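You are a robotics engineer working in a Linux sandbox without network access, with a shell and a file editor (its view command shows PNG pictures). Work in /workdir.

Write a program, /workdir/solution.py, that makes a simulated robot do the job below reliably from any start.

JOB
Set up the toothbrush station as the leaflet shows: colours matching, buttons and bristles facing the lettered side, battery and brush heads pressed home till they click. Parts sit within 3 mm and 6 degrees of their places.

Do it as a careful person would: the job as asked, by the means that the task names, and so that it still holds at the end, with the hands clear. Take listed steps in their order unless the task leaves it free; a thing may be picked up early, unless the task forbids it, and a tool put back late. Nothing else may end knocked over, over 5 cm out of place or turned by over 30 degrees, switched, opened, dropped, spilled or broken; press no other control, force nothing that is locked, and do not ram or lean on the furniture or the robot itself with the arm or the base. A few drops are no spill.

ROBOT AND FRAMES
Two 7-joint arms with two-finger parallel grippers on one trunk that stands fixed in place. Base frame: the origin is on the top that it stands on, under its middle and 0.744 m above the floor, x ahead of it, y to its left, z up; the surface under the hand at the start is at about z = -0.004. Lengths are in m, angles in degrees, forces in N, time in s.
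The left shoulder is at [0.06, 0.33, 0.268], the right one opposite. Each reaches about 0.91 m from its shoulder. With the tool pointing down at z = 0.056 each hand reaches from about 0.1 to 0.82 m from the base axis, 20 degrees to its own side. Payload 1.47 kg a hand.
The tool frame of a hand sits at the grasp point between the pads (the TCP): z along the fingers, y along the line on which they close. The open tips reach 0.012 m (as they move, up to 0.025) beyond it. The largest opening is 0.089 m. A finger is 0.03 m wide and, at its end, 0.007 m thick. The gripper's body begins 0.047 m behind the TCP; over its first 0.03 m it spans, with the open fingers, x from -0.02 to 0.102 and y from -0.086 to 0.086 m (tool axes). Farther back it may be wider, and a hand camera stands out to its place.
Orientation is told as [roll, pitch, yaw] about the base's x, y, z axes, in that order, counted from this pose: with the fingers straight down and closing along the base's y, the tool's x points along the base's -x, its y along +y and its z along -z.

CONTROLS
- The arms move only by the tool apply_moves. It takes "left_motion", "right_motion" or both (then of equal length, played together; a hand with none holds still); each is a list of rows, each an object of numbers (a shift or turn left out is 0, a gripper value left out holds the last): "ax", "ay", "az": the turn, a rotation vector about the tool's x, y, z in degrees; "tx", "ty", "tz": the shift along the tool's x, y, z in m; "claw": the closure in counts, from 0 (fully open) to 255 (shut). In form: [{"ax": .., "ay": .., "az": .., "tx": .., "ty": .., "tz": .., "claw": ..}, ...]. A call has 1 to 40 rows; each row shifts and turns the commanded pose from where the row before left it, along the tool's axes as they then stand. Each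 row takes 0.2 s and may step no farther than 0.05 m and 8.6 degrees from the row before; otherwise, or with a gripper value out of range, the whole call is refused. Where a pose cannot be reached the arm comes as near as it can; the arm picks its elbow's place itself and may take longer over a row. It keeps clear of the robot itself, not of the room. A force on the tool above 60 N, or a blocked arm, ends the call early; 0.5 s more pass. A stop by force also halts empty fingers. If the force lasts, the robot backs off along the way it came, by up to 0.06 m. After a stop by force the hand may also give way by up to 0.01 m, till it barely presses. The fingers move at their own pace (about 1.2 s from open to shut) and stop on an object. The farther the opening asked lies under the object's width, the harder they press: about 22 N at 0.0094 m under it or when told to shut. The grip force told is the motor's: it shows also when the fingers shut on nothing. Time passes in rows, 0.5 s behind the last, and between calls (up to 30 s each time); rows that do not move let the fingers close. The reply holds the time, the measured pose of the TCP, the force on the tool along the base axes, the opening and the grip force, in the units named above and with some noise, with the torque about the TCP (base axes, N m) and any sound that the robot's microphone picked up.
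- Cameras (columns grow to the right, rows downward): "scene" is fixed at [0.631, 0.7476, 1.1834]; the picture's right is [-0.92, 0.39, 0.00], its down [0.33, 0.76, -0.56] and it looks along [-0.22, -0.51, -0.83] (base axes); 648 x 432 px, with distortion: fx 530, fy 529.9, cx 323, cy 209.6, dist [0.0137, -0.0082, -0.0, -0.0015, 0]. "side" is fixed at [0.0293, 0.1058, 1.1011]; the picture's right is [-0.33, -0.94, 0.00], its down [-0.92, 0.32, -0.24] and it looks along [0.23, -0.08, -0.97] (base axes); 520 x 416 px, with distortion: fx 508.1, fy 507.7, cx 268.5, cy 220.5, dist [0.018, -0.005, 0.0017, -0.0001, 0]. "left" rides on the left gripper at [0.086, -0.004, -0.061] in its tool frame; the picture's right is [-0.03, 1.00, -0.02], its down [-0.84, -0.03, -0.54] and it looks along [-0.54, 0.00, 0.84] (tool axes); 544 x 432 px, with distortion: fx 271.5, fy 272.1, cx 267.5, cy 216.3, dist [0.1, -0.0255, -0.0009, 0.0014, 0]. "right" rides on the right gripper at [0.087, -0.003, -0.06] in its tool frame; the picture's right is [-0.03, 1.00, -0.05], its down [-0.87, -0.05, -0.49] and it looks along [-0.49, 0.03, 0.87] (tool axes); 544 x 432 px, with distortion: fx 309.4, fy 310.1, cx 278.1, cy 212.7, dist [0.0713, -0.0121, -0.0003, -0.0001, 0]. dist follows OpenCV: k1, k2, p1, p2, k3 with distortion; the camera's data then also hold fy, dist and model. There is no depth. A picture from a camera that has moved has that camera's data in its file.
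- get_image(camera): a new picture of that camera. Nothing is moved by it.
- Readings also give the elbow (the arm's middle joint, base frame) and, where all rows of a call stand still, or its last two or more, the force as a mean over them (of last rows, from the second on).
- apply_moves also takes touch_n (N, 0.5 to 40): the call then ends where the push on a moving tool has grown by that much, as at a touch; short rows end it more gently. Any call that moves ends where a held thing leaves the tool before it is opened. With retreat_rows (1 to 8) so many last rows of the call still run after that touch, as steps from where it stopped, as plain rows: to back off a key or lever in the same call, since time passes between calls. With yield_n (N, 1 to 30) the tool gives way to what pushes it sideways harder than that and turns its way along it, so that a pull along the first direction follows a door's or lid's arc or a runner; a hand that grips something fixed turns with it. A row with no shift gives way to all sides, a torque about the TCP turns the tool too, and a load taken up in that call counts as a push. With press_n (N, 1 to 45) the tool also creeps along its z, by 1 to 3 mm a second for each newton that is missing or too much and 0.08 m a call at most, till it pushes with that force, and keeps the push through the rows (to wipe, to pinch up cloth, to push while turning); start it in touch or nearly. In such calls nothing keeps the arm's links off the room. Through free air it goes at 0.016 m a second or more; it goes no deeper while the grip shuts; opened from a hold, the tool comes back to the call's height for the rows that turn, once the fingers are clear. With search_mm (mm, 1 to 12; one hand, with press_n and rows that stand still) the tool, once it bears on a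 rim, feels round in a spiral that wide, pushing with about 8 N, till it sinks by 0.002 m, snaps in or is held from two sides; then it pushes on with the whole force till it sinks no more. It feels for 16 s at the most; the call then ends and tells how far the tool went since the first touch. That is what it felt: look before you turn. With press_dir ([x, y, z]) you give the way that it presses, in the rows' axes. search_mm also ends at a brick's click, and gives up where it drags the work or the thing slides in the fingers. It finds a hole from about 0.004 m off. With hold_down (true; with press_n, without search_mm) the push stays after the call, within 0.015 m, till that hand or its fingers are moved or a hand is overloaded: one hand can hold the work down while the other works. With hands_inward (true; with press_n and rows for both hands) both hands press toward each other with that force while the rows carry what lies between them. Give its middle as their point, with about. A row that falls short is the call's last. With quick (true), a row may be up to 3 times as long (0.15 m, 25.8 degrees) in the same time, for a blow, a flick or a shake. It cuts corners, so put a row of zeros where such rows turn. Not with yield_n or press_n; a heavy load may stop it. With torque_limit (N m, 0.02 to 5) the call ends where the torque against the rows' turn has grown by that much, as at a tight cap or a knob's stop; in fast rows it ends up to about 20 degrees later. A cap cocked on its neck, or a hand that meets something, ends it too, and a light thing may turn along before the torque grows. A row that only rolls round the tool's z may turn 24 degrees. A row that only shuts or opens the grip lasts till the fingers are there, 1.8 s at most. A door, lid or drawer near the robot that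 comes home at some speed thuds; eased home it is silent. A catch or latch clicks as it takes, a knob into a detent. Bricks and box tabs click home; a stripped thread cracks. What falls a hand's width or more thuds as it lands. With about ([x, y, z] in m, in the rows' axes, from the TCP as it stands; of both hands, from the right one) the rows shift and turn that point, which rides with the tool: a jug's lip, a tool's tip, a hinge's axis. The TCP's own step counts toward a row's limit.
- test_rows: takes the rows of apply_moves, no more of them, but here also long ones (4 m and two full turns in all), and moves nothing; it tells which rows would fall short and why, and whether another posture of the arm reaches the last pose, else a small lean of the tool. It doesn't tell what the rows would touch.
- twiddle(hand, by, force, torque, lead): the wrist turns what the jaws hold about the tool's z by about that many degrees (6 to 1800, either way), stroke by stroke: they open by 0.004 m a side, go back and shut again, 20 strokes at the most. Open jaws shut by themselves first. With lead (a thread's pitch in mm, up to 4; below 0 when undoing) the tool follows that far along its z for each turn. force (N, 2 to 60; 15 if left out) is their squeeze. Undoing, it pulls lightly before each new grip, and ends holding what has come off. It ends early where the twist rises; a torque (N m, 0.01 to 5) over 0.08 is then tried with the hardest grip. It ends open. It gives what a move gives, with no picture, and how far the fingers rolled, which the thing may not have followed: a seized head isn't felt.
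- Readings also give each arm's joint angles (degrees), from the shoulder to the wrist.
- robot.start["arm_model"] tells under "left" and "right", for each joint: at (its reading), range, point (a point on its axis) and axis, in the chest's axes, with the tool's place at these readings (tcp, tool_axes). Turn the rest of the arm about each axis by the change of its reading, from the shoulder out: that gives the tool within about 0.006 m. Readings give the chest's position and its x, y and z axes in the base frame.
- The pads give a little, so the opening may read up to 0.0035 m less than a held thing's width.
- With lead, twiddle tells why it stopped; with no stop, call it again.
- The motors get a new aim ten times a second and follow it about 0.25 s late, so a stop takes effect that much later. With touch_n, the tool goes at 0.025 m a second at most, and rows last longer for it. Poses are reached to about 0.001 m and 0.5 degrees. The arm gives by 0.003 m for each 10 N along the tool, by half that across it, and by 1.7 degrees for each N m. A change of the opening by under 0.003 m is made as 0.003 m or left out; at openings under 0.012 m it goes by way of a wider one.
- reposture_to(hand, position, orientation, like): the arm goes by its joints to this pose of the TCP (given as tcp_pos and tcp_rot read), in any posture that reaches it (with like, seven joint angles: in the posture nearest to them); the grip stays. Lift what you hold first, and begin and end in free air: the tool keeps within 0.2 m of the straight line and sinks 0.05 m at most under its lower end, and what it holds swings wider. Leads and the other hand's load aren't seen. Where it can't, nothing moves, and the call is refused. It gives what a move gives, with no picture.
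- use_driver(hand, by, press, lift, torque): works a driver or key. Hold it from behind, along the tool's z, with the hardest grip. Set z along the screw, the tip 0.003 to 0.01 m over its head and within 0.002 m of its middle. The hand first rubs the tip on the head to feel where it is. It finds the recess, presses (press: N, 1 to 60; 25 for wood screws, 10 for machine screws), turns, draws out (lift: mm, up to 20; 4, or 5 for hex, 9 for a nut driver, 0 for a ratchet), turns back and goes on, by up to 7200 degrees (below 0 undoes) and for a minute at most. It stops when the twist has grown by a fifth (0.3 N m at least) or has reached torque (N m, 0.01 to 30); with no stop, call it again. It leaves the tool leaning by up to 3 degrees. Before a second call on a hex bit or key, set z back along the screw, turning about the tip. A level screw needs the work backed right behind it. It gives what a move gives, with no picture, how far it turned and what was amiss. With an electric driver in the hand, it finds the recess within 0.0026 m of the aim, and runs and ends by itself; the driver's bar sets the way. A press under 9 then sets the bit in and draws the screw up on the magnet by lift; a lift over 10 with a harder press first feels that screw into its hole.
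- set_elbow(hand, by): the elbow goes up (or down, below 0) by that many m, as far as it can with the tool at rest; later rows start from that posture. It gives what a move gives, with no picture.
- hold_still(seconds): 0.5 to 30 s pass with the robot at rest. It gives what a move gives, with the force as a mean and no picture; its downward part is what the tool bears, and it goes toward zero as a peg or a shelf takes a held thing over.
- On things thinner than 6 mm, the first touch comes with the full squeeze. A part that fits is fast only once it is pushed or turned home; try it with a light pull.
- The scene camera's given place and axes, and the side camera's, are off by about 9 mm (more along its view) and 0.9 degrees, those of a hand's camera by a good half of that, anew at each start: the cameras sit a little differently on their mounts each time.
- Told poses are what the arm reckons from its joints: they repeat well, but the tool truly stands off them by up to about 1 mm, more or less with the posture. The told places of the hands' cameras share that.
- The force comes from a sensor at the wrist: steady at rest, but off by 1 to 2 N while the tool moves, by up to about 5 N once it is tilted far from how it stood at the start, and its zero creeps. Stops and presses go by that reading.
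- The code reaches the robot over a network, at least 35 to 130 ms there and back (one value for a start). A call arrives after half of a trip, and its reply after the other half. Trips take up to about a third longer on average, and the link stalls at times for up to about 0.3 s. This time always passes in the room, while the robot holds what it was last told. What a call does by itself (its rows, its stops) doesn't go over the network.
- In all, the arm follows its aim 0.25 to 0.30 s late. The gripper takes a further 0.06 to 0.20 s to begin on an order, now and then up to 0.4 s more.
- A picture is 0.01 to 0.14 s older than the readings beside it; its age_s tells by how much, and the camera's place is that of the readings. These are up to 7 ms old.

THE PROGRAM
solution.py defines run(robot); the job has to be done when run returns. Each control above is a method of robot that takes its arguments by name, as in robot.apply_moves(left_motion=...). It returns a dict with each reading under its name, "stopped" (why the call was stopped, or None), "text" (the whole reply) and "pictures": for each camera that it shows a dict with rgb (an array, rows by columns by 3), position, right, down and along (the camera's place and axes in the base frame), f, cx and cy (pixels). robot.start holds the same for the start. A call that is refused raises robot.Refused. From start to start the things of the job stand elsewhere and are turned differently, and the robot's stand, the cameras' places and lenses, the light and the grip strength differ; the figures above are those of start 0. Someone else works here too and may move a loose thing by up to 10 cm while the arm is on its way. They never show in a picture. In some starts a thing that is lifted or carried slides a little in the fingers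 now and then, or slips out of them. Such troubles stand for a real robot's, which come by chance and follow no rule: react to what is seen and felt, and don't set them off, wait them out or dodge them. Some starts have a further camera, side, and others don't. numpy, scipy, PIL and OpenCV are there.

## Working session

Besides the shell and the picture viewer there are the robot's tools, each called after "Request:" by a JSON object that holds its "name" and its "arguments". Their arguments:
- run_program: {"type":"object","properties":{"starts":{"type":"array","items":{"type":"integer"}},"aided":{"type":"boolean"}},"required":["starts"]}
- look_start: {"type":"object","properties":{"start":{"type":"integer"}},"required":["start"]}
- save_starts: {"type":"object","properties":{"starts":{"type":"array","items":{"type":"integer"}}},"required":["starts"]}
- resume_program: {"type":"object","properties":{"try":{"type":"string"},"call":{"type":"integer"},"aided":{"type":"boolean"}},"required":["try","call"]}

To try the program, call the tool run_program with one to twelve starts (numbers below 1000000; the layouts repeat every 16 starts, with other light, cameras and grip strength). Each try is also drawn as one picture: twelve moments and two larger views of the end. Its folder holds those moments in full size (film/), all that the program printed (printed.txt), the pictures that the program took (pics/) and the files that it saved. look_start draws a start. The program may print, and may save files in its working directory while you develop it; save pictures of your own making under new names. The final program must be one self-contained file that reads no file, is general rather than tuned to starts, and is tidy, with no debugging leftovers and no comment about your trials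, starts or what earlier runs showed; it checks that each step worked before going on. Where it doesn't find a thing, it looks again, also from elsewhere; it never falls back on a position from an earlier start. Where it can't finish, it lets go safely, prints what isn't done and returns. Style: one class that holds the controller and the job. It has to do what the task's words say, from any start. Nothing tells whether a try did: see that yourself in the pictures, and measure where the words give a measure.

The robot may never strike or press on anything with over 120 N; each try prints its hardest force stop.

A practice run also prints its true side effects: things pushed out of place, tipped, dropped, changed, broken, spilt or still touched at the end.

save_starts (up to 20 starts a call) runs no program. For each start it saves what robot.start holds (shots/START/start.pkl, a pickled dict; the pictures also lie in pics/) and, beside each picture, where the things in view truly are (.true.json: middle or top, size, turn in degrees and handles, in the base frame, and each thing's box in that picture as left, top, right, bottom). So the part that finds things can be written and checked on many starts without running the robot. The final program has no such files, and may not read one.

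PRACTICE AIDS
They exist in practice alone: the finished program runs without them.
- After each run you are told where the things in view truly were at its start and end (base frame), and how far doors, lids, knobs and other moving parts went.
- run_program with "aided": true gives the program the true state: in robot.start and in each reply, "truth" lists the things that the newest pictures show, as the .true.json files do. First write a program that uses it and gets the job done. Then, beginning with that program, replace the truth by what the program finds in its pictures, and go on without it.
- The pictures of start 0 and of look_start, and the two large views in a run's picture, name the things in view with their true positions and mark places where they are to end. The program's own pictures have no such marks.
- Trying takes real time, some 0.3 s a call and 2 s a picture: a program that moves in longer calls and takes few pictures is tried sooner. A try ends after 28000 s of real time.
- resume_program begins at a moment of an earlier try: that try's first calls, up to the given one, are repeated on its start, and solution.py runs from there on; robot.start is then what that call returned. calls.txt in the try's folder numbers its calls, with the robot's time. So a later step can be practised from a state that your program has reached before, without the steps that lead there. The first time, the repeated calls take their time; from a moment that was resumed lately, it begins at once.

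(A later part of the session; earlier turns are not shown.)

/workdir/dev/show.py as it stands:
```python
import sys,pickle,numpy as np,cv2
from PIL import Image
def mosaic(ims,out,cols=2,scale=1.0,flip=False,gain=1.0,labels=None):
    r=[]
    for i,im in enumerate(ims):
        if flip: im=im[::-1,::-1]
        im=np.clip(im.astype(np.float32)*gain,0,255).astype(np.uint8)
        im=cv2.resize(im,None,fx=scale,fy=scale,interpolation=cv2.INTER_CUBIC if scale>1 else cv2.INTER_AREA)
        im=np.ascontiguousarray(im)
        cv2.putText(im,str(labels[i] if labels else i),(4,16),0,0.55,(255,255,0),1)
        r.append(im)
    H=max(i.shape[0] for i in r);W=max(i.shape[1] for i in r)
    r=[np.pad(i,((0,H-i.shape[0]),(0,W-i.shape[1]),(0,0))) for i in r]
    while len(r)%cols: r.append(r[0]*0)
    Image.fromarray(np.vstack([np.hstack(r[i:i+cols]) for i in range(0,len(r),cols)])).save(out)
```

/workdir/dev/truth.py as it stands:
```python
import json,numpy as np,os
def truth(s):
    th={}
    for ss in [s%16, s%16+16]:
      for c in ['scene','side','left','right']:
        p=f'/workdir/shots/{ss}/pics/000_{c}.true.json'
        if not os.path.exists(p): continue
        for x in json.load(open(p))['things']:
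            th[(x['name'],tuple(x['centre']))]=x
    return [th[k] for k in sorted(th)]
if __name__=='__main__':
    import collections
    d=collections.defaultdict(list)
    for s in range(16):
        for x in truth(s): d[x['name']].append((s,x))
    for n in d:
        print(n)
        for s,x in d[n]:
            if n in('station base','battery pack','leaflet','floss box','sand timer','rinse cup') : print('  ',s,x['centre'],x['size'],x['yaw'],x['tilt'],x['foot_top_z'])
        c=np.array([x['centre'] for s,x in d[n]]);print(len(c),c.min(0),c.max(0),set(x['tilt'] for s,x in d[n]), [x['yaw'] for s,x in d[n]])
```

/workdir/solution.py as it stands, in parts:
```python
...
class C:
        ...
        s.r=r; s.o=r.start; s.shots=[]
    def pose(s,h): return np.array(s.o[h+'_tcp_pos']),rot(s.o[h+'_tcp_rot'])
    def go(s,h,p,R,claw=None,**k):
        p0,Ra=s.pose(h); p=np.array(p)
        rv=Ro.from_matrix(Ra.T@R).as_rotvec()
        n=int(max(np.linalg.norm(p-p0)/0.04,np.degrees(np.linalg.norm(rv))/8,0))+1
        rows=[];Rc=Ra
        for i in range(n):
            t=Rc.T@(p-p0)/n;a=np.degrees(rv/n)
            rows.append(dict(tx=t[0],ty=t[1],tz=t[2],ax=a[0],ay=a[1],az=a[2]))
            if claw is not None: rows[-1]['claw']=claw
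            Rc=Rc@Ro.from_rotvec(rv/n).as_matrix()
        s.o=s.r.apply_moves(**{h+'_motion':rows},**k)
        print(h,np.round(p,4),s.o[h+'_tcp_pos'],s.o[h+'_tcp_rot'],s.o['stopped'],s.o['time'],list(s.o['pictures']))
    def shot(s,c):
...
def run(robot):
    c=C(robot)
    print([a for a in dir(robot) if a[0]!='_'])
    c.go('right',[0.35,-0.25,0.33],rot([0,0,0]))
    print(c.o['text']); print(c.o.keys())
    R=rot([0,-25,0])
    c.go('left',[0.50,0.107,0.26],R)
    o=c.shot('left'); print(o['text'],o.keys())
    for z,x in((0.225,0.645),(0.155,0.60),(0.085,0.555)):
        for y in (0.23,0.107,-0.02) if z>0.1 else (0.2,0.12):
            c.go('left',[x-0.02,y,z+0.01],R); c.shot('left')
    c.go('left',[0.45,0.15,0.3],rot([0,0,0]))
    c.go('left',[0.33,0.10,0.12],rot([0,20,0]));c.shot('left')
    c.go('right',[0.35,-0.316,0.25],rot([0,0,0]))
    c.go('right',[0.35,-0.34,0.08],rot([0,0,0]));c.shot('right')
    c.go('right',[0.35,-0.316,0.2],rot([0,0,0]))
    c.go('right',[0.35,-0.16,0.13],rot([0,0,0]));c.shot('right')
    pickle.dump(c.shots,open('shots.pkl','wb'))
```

View /workdir/viz/a.png

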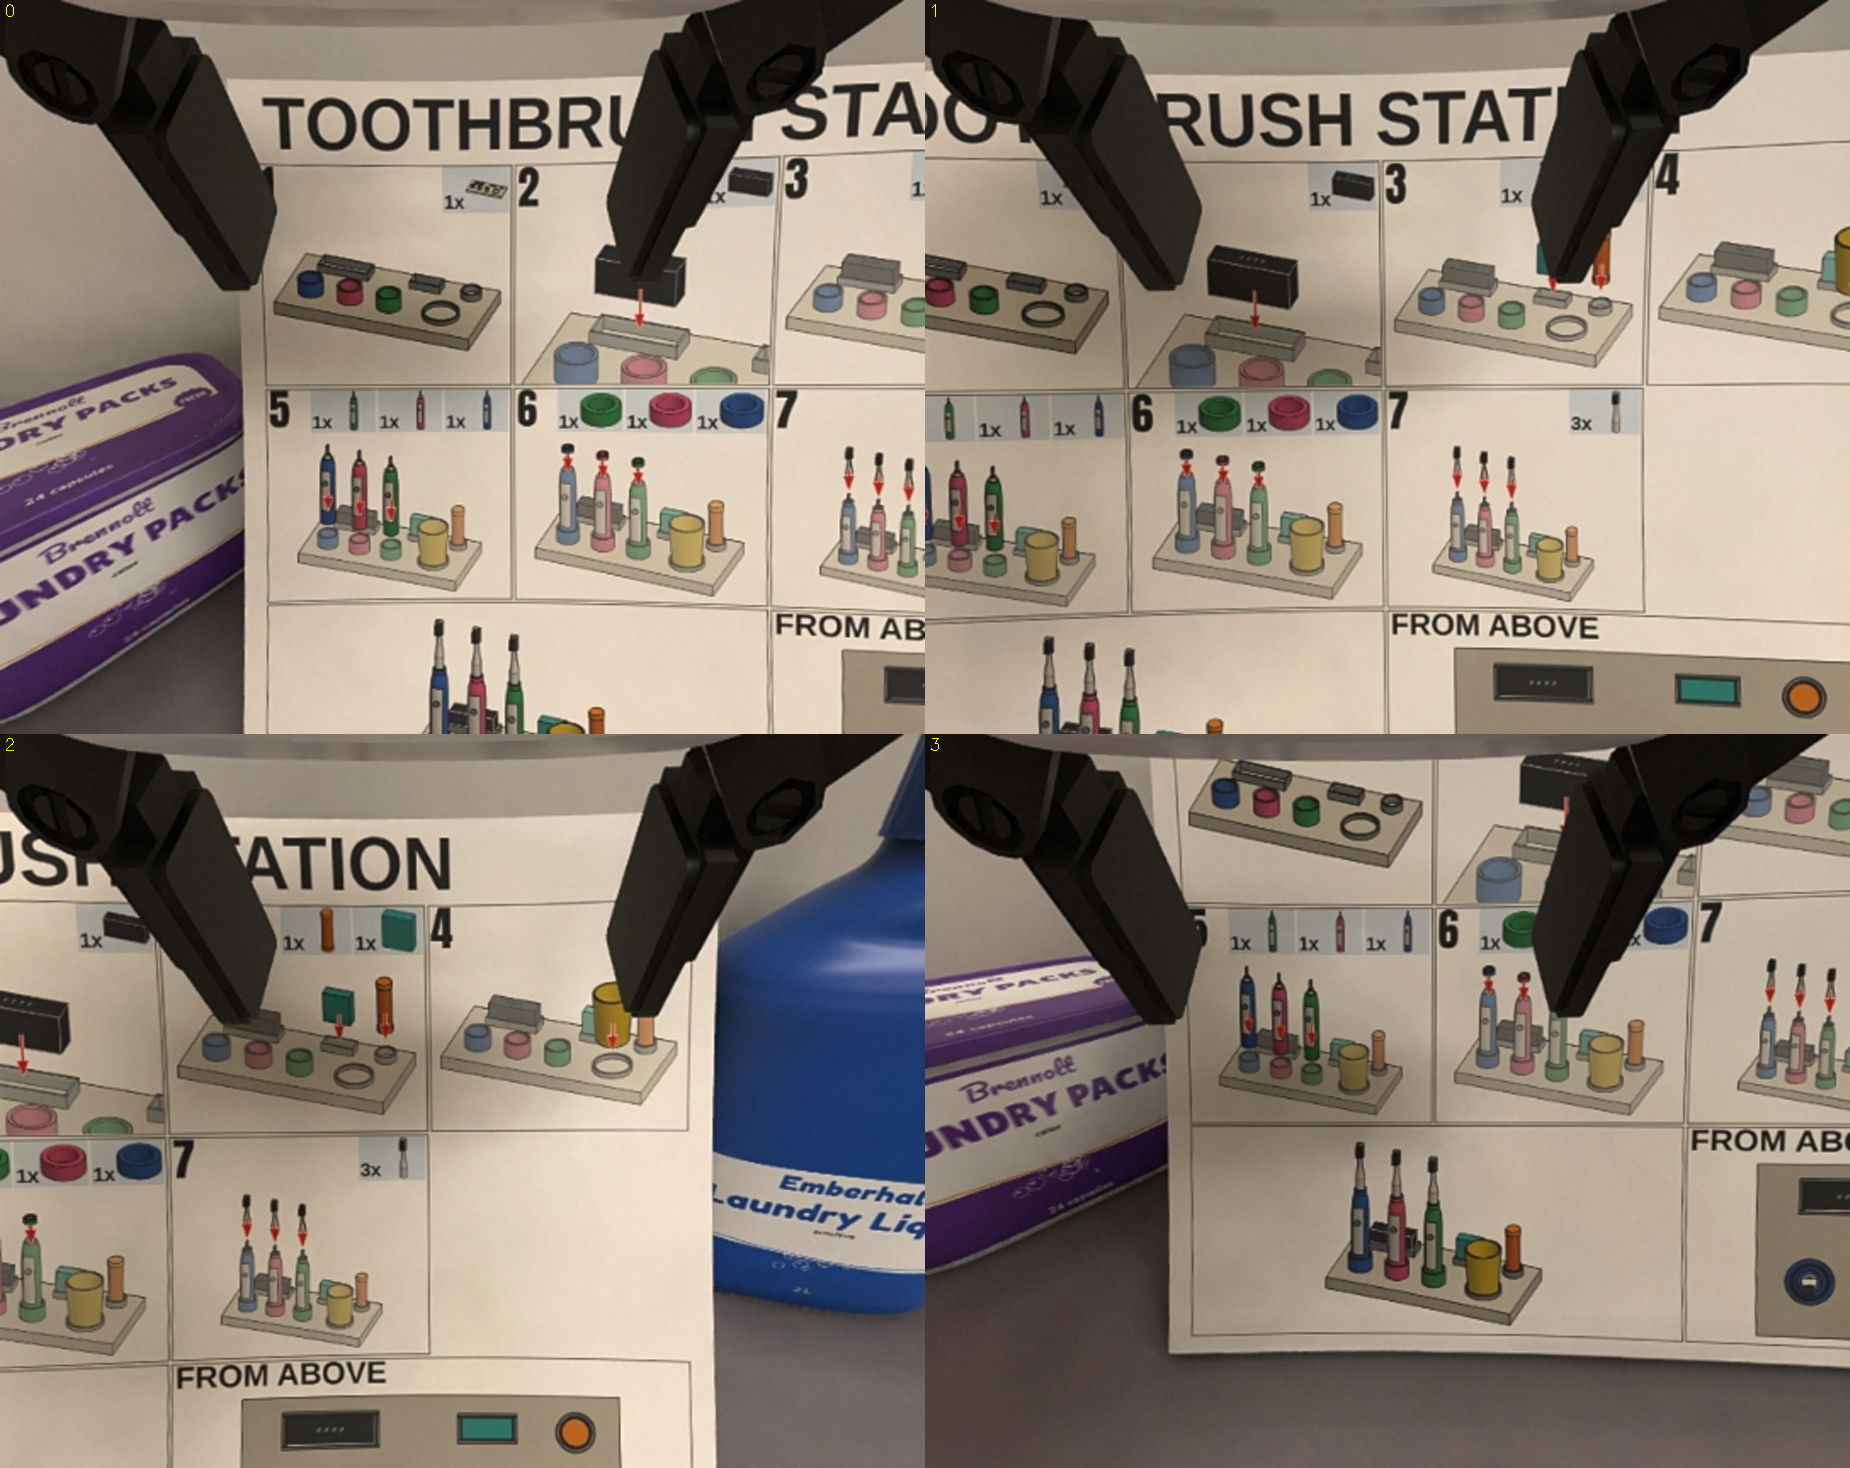

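View /workdir/viz/b.png

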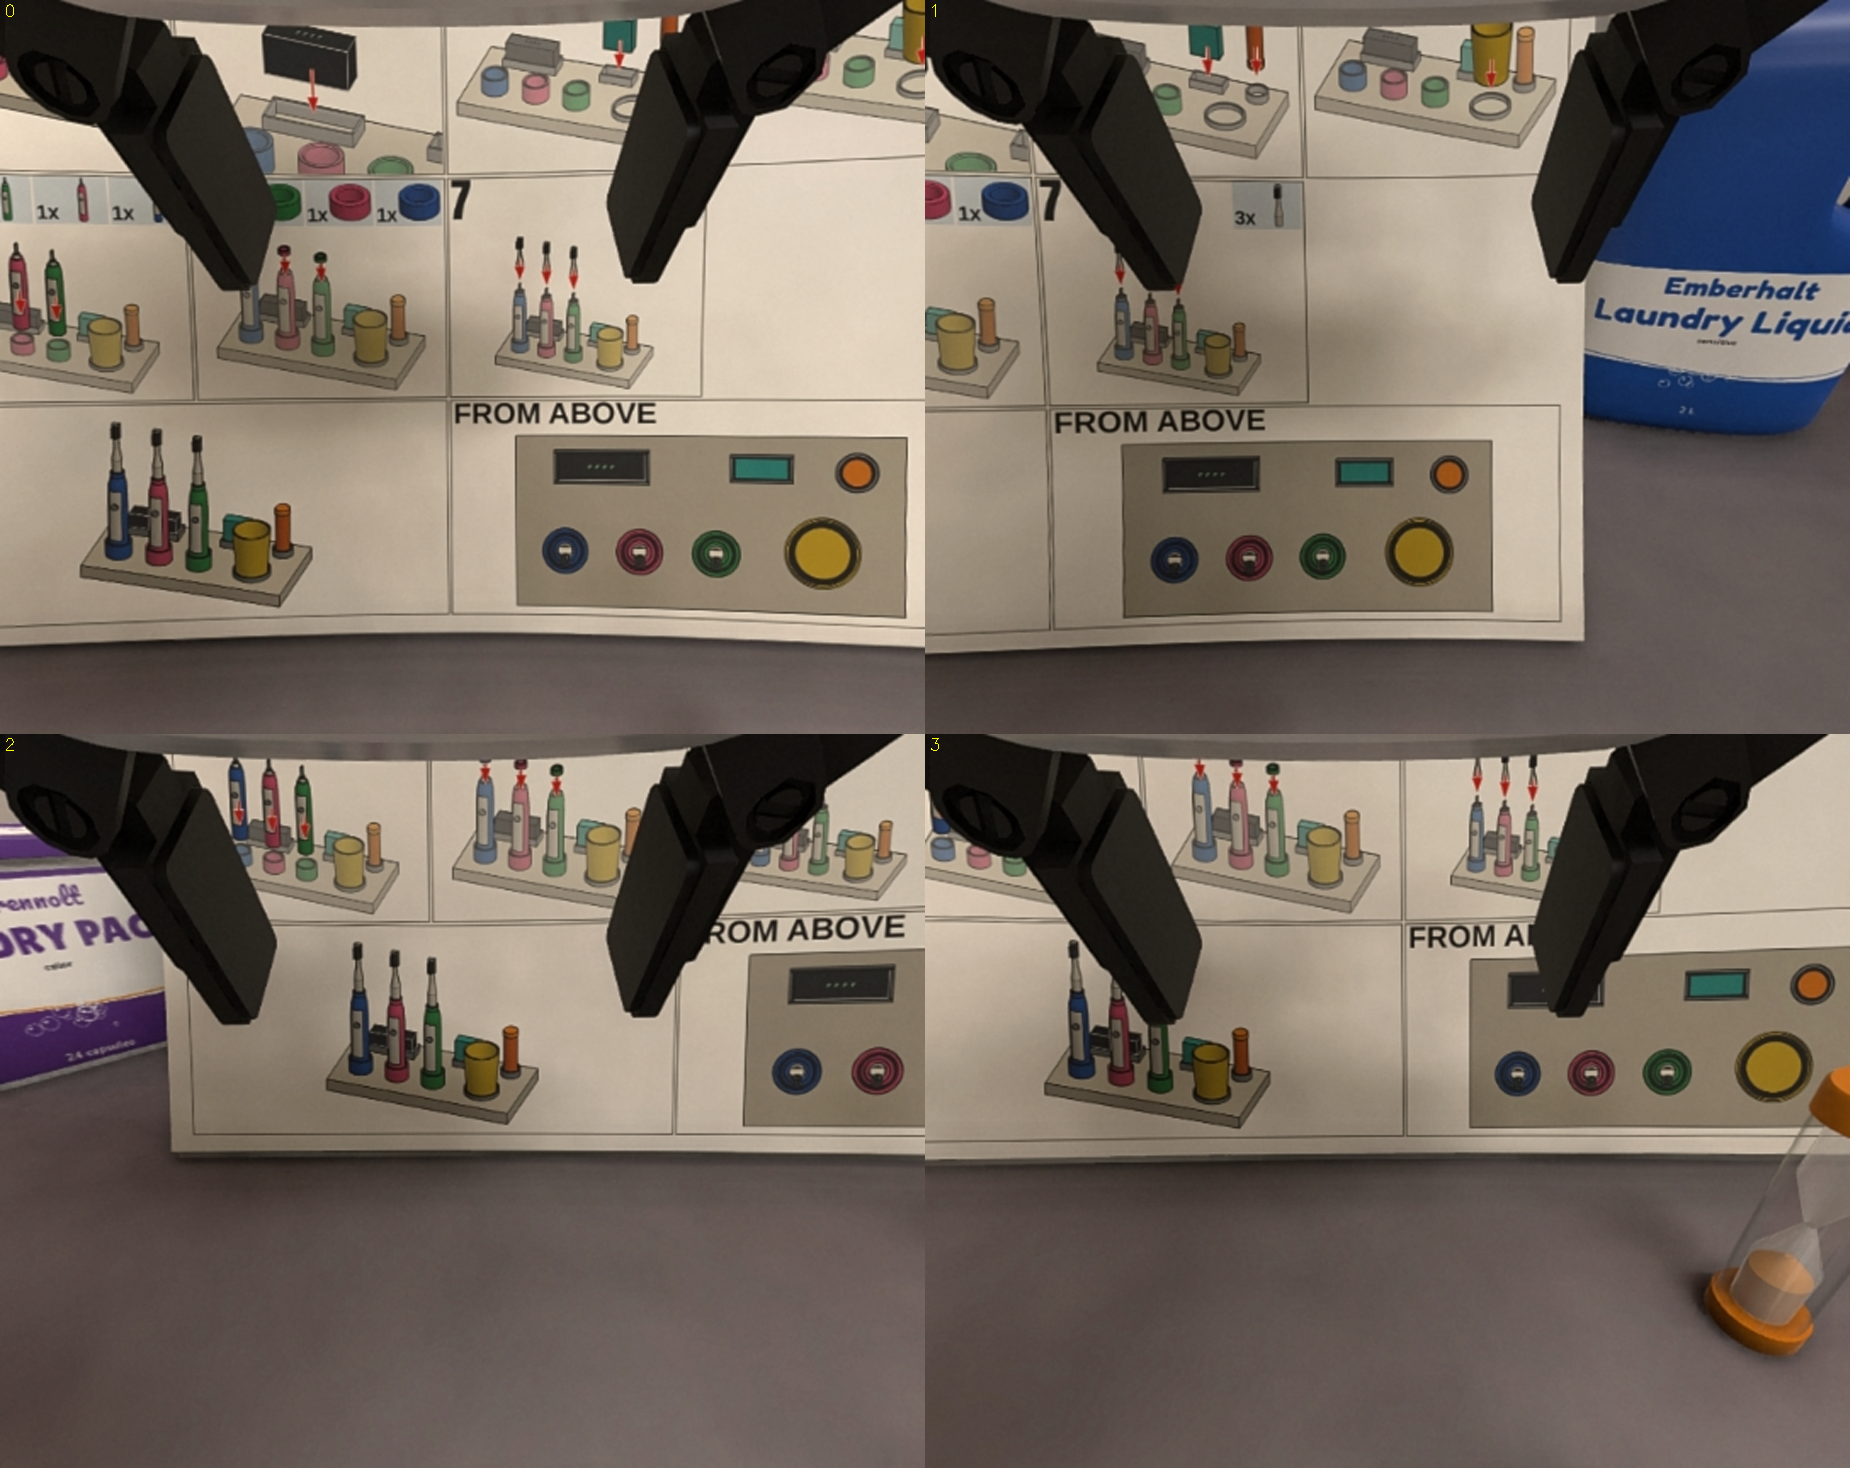

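View /workdir/viz/c.png

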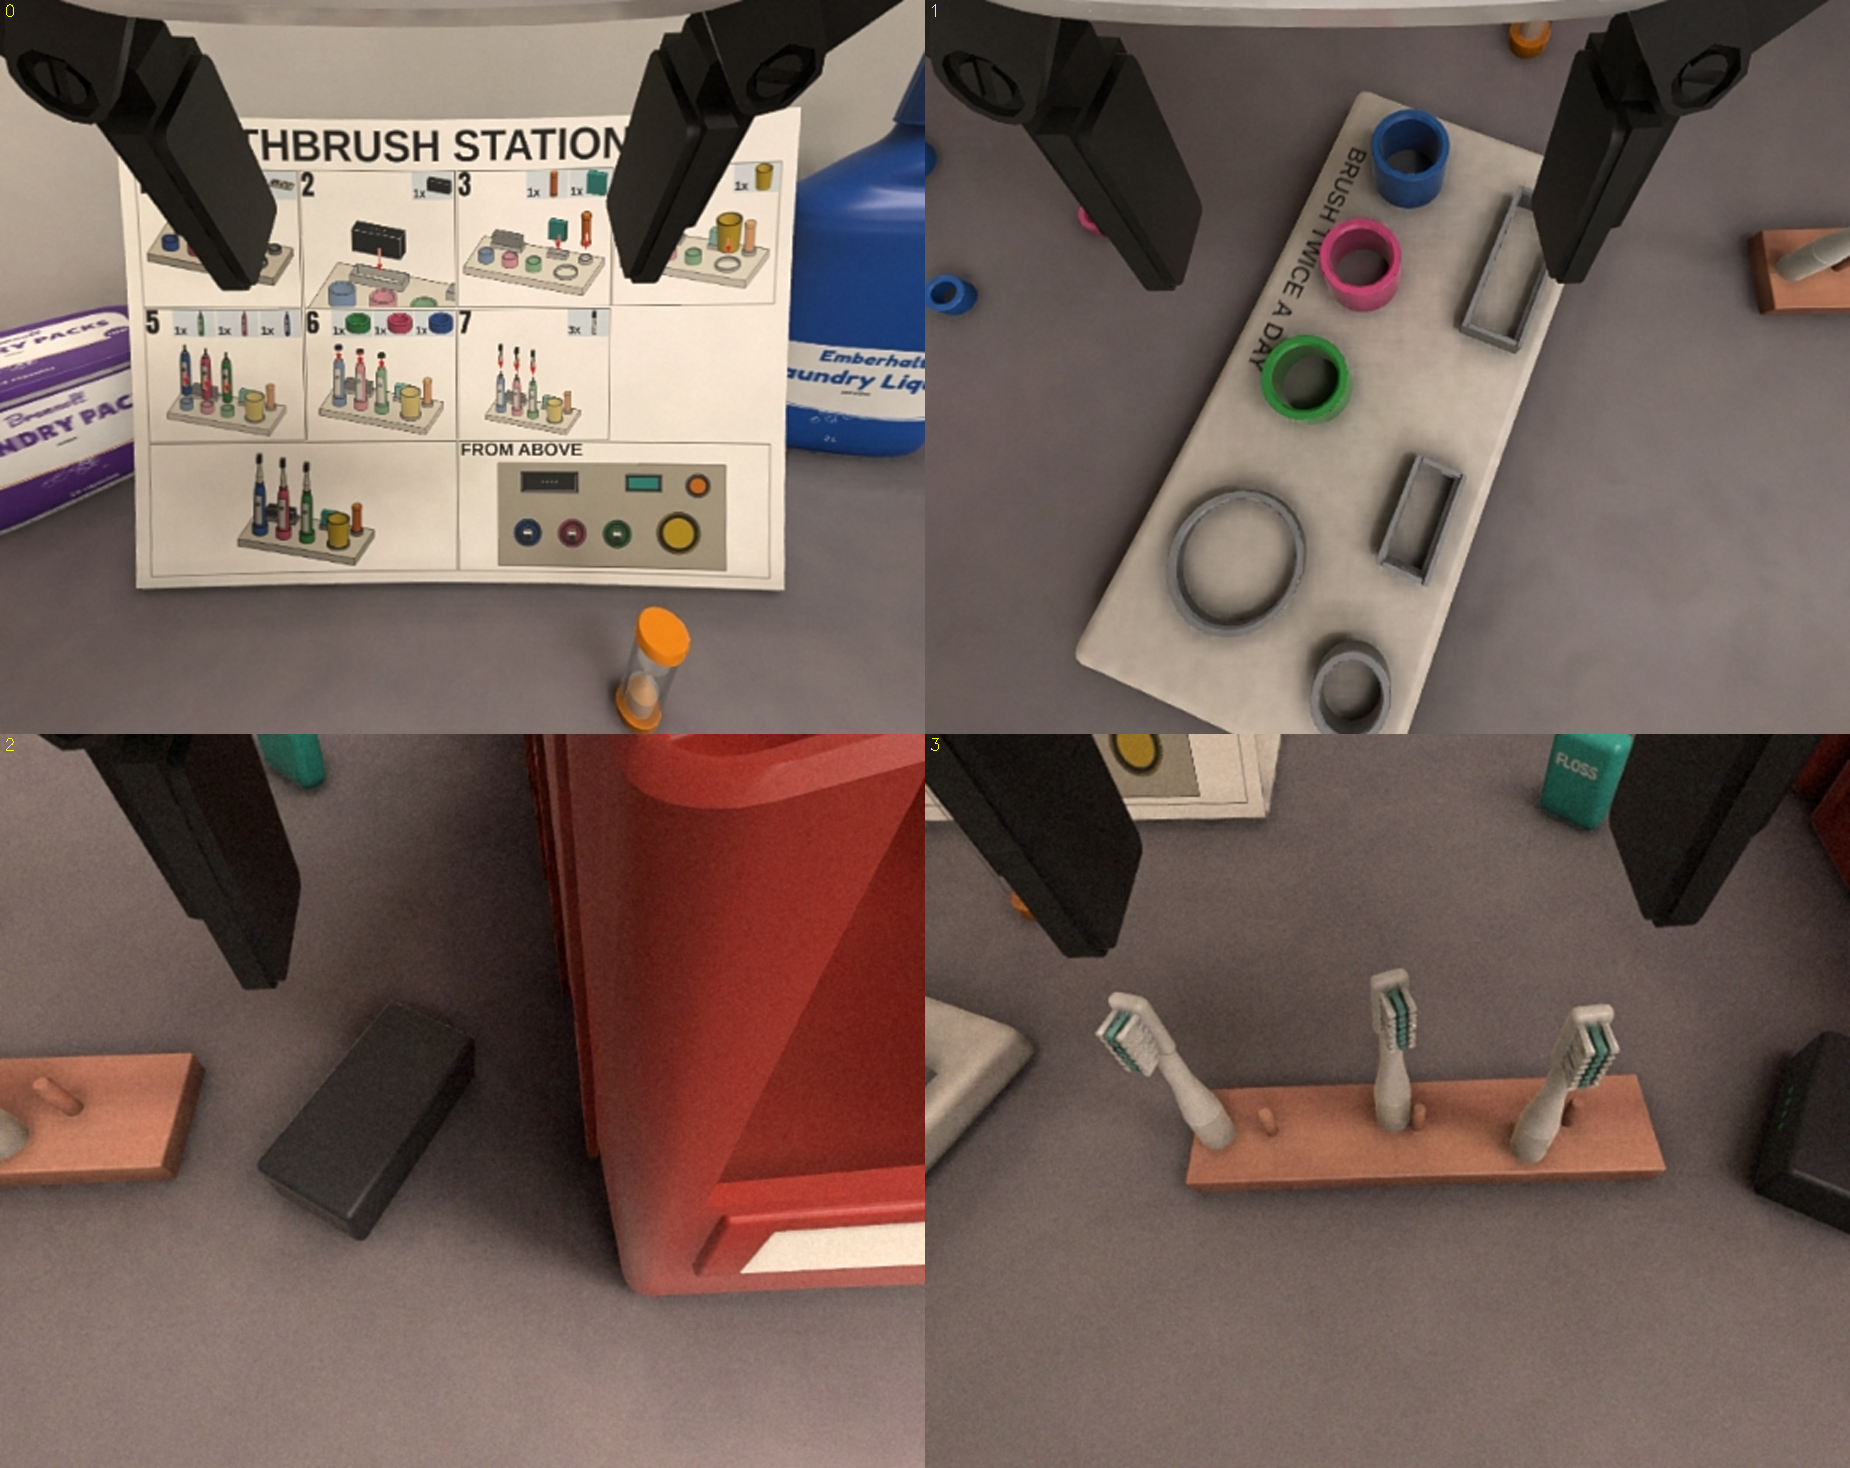

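```bash
cd /workdir; cat > dev/leaf.py <<'E'
import sys;sys.path.insert(0,'dev')
from show import *
from truth import truth
def proj(c,P):
    R=np.array([c['right'],c['down'],c['along']]);q=(P-c['position'])@R.T
    K=np.array([[c['f'],0,c['cx']],[0,c['fy'],c['cy']],[0,0,1]])
    return cv2.projectPoints(q.reshape(-1,1,3),np.zeros(3),np.zeros(3),K,np.array(c['dist'],float))[0].reshape(P.shape[:-1]+(2,))
ref=pickle.load(open('runs/003_start0/shots.pkl','rb'))[0]['rgb'][::-1,::-1][55:355,65:480].copy()
sift=cv2.SIFT_create(contrastThreshold=0.01)
k0,d0=sift.detectAndCompute(ref,None)
out=[]
for s in range(16):
    best=(0,None)
    for ss in ([s,s+16] if s<4 else [s]):
      st=pickle.load(open(f'shots/{ss}/start.pkl','rb'))
      for c in st['pictures'].values():
        im=cv2.resize(c['rgb'],None,fx=2,fy=2,interpolation=cv2.INTER_CUBIC)
        k,d=sift.detectAndCompute(im,None)
        m=[a for a,b in cv2.BFMatcher().knnMatch(d0,d,2) if a.distance<0.85*b.distance]
        if len(m)<8: continue
        H,inl=cv2.findHomography(np.float32([k[a.trainIdx].pt for a in m]),np.float32([k0[a.queryIdx].pt for a in m]),cv2.RANSAC,4)
        if H is not None and inl.sum()>best[0]: best=(inl.sum(),cv2.warpPerspective(im,H,ref.shape[1::-1]))
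    out.append(best[1])
mosaic(out,'viz/a.png',4,1.0,False,1.3)
E
python3 dev/leaf.py
cat > dev/lib0.py <<'E'
import numpy as np, pickle, time
from scipy.spatial.transform import Rotation as Ro
R0=np.diag([-1.,1,-1])
np.set_printoptions(precision=4,suppress=True,linewidth=200)
def rot(rpy): return Ro.from_euler('xyz',rpy,degrees=True).as_matrix()@R0
def rpy(R): return Ro.from_matrix(R@R0).as_euler('xyz',degrees=True)
class C:
    def __init__(s,r):
        s.r=r; s.o=r.start; s.shots=[]
        s.cmd={h:s.pose(h) for h in ('left','right')}
    def pose(s,h): return np.array(s.o[h+'_tcp_pos']),rot(s.o[h+'_tcp_rot'])
    def sync(s,h): s.cmd[h]=s.pose(h)
    def log(s,h,tag=''):
        o=s.o;print(tag,h,'cmd',s.cmd[h][0],'is',o[h+'_tcp_pos'],o[h+'_tcp_rot'],'F',o[h+'_wrist_force'],'w',o[h+'_gripper_width'],o[h+'_finger_force'],'q',o[h+'_joint angles'],o['stopped'],o['time'],[ (k,o[k]) for k in o if not k.startswith(('left_','right_','chest','left j','right j')) and k not in('stopped','text','time','truth','pictures','arm_model')])
    def go(s,h,p,R,claw=None,still=0,step=0.04,**k):
        p0,Ra=s.cmd[h]; p=np.array(p,float)
        rv=Ro.from_matrix(Ra.T@R).as_rotvec()
        n=int(max(np.linalg.norm(p-p0)/step,np.degrees(np.linalg.norm(rv))/8,0))+1
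        rows=[];Rc=Ra
        for i in range(n):
            t=Rc.T@(p-p0)/n;a=np.degrees(rv/n)
            rows.append(dict(tx=t[0],ty=t[1],tz=t[2],ax=a[0],ay=a[1],az=a[2]))
            if claw is not None: rows[-1]['claw']=claw
            Rc=Rc@Ro.from_rotvec(rv/n).as_matrix()
        rows+=[{'tx':0}]*still
        s.o=s.r.apply_moves(**{h+'_motion':rows},**k); s.cmd[h]=(p,R)
        s.log(h)
    def rows(s,h,rows,**k):
        s.o=s.r.apply_moves(**{h+'_motion':rows},**k); s.log(h,'rows')
    def posture(s,h,p,r,like):
        s.o=s.r.reposture_to(hand=h,position=list(p),orientation=list(r),like=list(like)); s.cmd[h]=(np.array(p,float),rot(r)); s.log(h,'posture')
    def shot(s,c,tag=''):
        o=s.r.get_image(camera=c); p=dict(o['pictures'][c]); p['cam']=c;p['tag']=tag;p['truth']=o.get('truth')
        p['o']={k:v for k,v in s.o.items() if k not in('pictures','truth')}
        s.shots.append(p); return o
    def save(s): pickle.dump(s.shots,open('shots.pkl','wb'))
E
cat dev/lib0.py > solution.py; cat >> solution.py <<'E'
def run(robot):
    c=C(robot)
    try: body(c,robot)
    finally: c.save()
def body(c,robot):
    c.posture('left',[0.36,0.33,0.33],[0,0,-90],[0,-30,0,120,0,80,90])
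    c.posture('right',[0.36,-0.33,0.33],[0,0,90],[0,-30,0,120,0,80,90])
    h='right'
    R=rot([0,0,90])
    c.go(h,[0.30,-0.20,0.33],R)
    c.o=robot.hold_still(seconds=1);c.log(h,'hold')
    for i in range(4): c.go(h,c.cmd[h][0]+[0.0003,0,0],R)
    for i in range(4): c.go(h,c.cmd[h][0]-[0.0003,0,0],R)
    for i in range(3): c.go(h,c.cmd[h][0]+[0,0.0005,0],R)
    for i in range(3): c.go(h,c.cmd[h][0]-[0,0.0005,0],R)
    for cl in (30,60,90,120,150,180,200,220,240,255,0):
        c.rows(h,[dict(claw=cl)])
    # picture the left hand from the right camera
    c.go('left',[0.33,0.15,0.30],rot([0,0,-90]))
    Rv=rot([0,-60,90])
    c.go(h,[0.33,-0.02,0.42],Rv)
    c.shot(h,'hand')
    for cl in (130,200,255):
        c.rows('left',[dict(claw=cl)]);c.shot(h,'hand');c.shot('left','own')
    c.rows('left',[dict(claw=0)])
    c.go('left',[0.33,0.15,0.30],rot([0,0,-179]));c.shot(h,'hand')
    c.go('left',[0.33,0.15,0.30],rot([0,0,90]));c.shot(h,'hand')
    c.go('left',[0.33,0.3,0.30],rot([0,0,180]));c.shot(h,'hand')
    c.go(h,[0.25,-0.15,0.33],R)
    for cl in (0,60,120,180,255):
        c.rows(h,[dict(claw=cl)])
        c.sync(h)
        c.go(h,[0.24,-0.15,0.035],R)
        c.go(h,[0.24,-0.15,0.0],R,step=0.002,touch_n=3)
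        print(c.o['text'][:300] if cl==0 else '')
        c.o=robot.hold_still(seconds=0.5);c.log(h,'hold')
        c.rows(h,[dict(tz=-0.02)])
E
```

```text
(no output)
```

Request:
{"name": "run_program", "arguments": {"starts": [0], "aided": true}}

```text
start 0: the program ran to its end; ended at 91 s after 74 calls; force stops 0; side effects: none; picture: runs/004_start0/film.png
truly, at the start (base frame, m): station base middle [0.304, 0.105, 0.018], turned 156.0 degrees; blue toothbrush handle middle [0.428, 0.335, 0.073], turned -89.0 degrees; blue brush collar middle [0.356, 0.303, 0.0], turned -144.0 degrees; pink toothbrush handle middle [0.3, 0.343, 0.073], turned -93.0 degrees; pink brush collar middle [0.397, 0.239, 0.0], turned -41.0 degrees; green toothbrush handle middle [0.364, 0.388, 0.073], turned -118.0 degrees; green brush collar middle [0.491, 0.422, 0.0], turned 120.0 degrees; floss box middle [0.554, -0.267, 0.018], turned 42.0 degrees; sand timer middle [0.5, 0.016, 0.034], turned -173.0 degrees; rinse cup middle [0.108, -0.197, 0.032], turned -134.0 degrees; brush head middle [0.357, -0.095, 0.044], turned -109.0 degrees; brush head middle [0.361, -0.162, 0.044], turned -73.0 degrees; brush head middle [0.346, -0.21, 0.044], turned -86.0 degrees; battery pack middle [0.351, -0.316, 0.007], turned 148.0 degrees; lid middle [0.73, -0.21, 0.263], turned -102.0 degrees; leaflet middle [0.663, 0.107, 0.127], turned -92.0 degrees
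truly, at the end (base frame, m): station base middle [0.304, 0.105, 0.018], turned 156.0 degrees; blue toothbrush handle middle [0.428, 0.335, 0.073], turned -89.0 degrees; blue brush collar middle [0.356, 0.303, 0.0], turned -144.0 degrees; pink toothbrush handle middle [0.3, 0.343, 0.073], turned -93.0 degrees; pink brush collar middle [0.397, 0.239, 0.0], turned -41.0 degrees; green toothbrush handle middle [0.364, 0.388, 0.073], turned -118.0 degrees; green brush collar middle [0.491, 0.422, 0.0], turned 120.0 degrees; floss box middle [0.554, -0.267, 0.018], turned 42.0 degrees; sand timer middle [0.5, 0.016, 0.034], turned -173.0 degrees; rinse cup middle [0.108, -0.197, 0.032], turned -134.0 degrees; brush head middle [0.357, -0.095, 0.044], turned -109.0 degrees; brush head middle [0.361, -0.162, 0.044], turned -73.0 degrees; brush head middle [0.346, -0.21, 0.044], turned -86.0 degrees; battery pack middle [0.351, -0.316, 0.007], turned 148.0 degrees; parts bin middle [0.411, -0.451, 0.064], turned -90.0 degrees; lid middle [0.695, 0.427, 0.103], turned -46.0 degrees
  ] is [0.2394, -0.1499, 0.0397] [-0.1, 0.0, 89.8] F [0.3, 0.0, 0.3] w 0.0468 0.2 q [7.5, -22.7, 47.7, 170.6, 34.9, 29.7, 111.9] None 78.4 []
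rows right cmd [ 0.24 -0.15  0.  ] is [0.2393, -0.1501, 0.0395] [-0.1, 0.1, 89.8] F [0.0, 0.4, -0.1] w 0.026 0.1 q [7.5, -22.7, 47.8, 170.6, 34.9, 29.7, 111.9] None 79.6 []
 right cmd [ 0.24  -0.15   0.035] is [0.2404, -0.1504, 0.0356] [-0.1, 0.1, 90.3] F [0.1, 0.5, 0.0] w 0.026 0.2 q [6.7, -21.1, 48.2, 170.6, 34.4, 28.2, 111.5] None 80.4 []
 right cmd [ 0.24 -0.15  0.  ] is [0.2403, -0.1494, 0.0217] [-0.1, 0.1, 90.3] F [0.0, -0.1, 0.4] w 0.026 0.1 q [4.3, -15.8, 50.6, 170.8, 32.8, 22.8, 112.8] stopped in row 9 (right hand): the force on the tool changed by as much as was asked; the commanded pose now lies on the row's line, as far along as the tool got 82.9 [('stopped in row 9 (right hand)', "the force on the tool changed by as much as was asked; the commanded pose now lies on the row's line, as far along as the tool got")]

hold right cmd [ 0.24 -0.15  0.  ] is [0.2403, -0.1493, 0.0217] [-0.1, 0.1, 90.3] F [-0.1, 0.3, 0.2] w 0.026 0.1 q [4.3, -15.8, 50.7, 170.8, 32.8, 22.7, 112.9] None 83.9 []
rows right cmd [ 0.24 -0.15  0.  ] is [0.2403, -0.1495, 0.0418] [-0.2, 0.0, 90.3] F [-0.1, 0.1, 0.0] w 0.026 0.0 q [7.5, -23.2, 47.5, 170.4, 34.8, 30.3, 111.3] None 84.8 []
rows right cmd [ 0.24 -0.15  0.  ] is [0.2404, -0.1496, 0.0418] [-0.2, 0.0, 90.3] F [-0.3, 0.3, -0.1] w 0.0 17.8 q [7.5, -23.2, 47.5, 170.4, 34.8, 30.3, 111.3] None 86.0 []
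 right cmd [ 0.24  -0.15   0.035] is [0.2395, -0.15, 0.0349] [0.3, -0.2, 89.8] F [-0.5, 0.2, 0.0] w 0.0 18.0 q [6.7, -20.8, 48.1, 170.5, 34.8, 28.2, 111.5] None 86.8 []
 right cmd [ 0.24 -0.15  0.  ] is [0.2395, -0.1499, 0.0207] [0.3, -0.2, 89.8] F [0.1, 0.0, 0.1] w 0.0 18.2 q [4.3, -15.6, 50.4, 170.8, 33.3, 22.8, 112.6] stopped in row 9 (right hand): the force on the tool changed by as much as was asked; the commanded pose now lies on the row's line, as far along as the tool got 89.2 [('stopped in row 9 (right hand)', "the force on the tool changed by as much as was asked; the commanded pose now lies on the row's line, as far along as the tool got")]

hold right cmd [ 0.24 -0.15  0.  ] is [0.2394, -0.1499, 0.0207] [0.3, -0.2, 89.8] F [0.1, 0.1, 0.1] w 0.0 18.6 q [4.4, -15.6, 50.3, 170.8, 33.3, 22.8, 112.6] None 90.3 []
rows right cmd [ 0.24 -0.15  0.  ] is [0.2399, -0.15, 0.0412] [0.2, -0.2, 89.8] F [0.4, 0.0, 0.1] w 0.0 18.0 q [7.5, -23.0, 47.2, 170.4, 35.2, 30.5, 111.2] None 91.1 []
```

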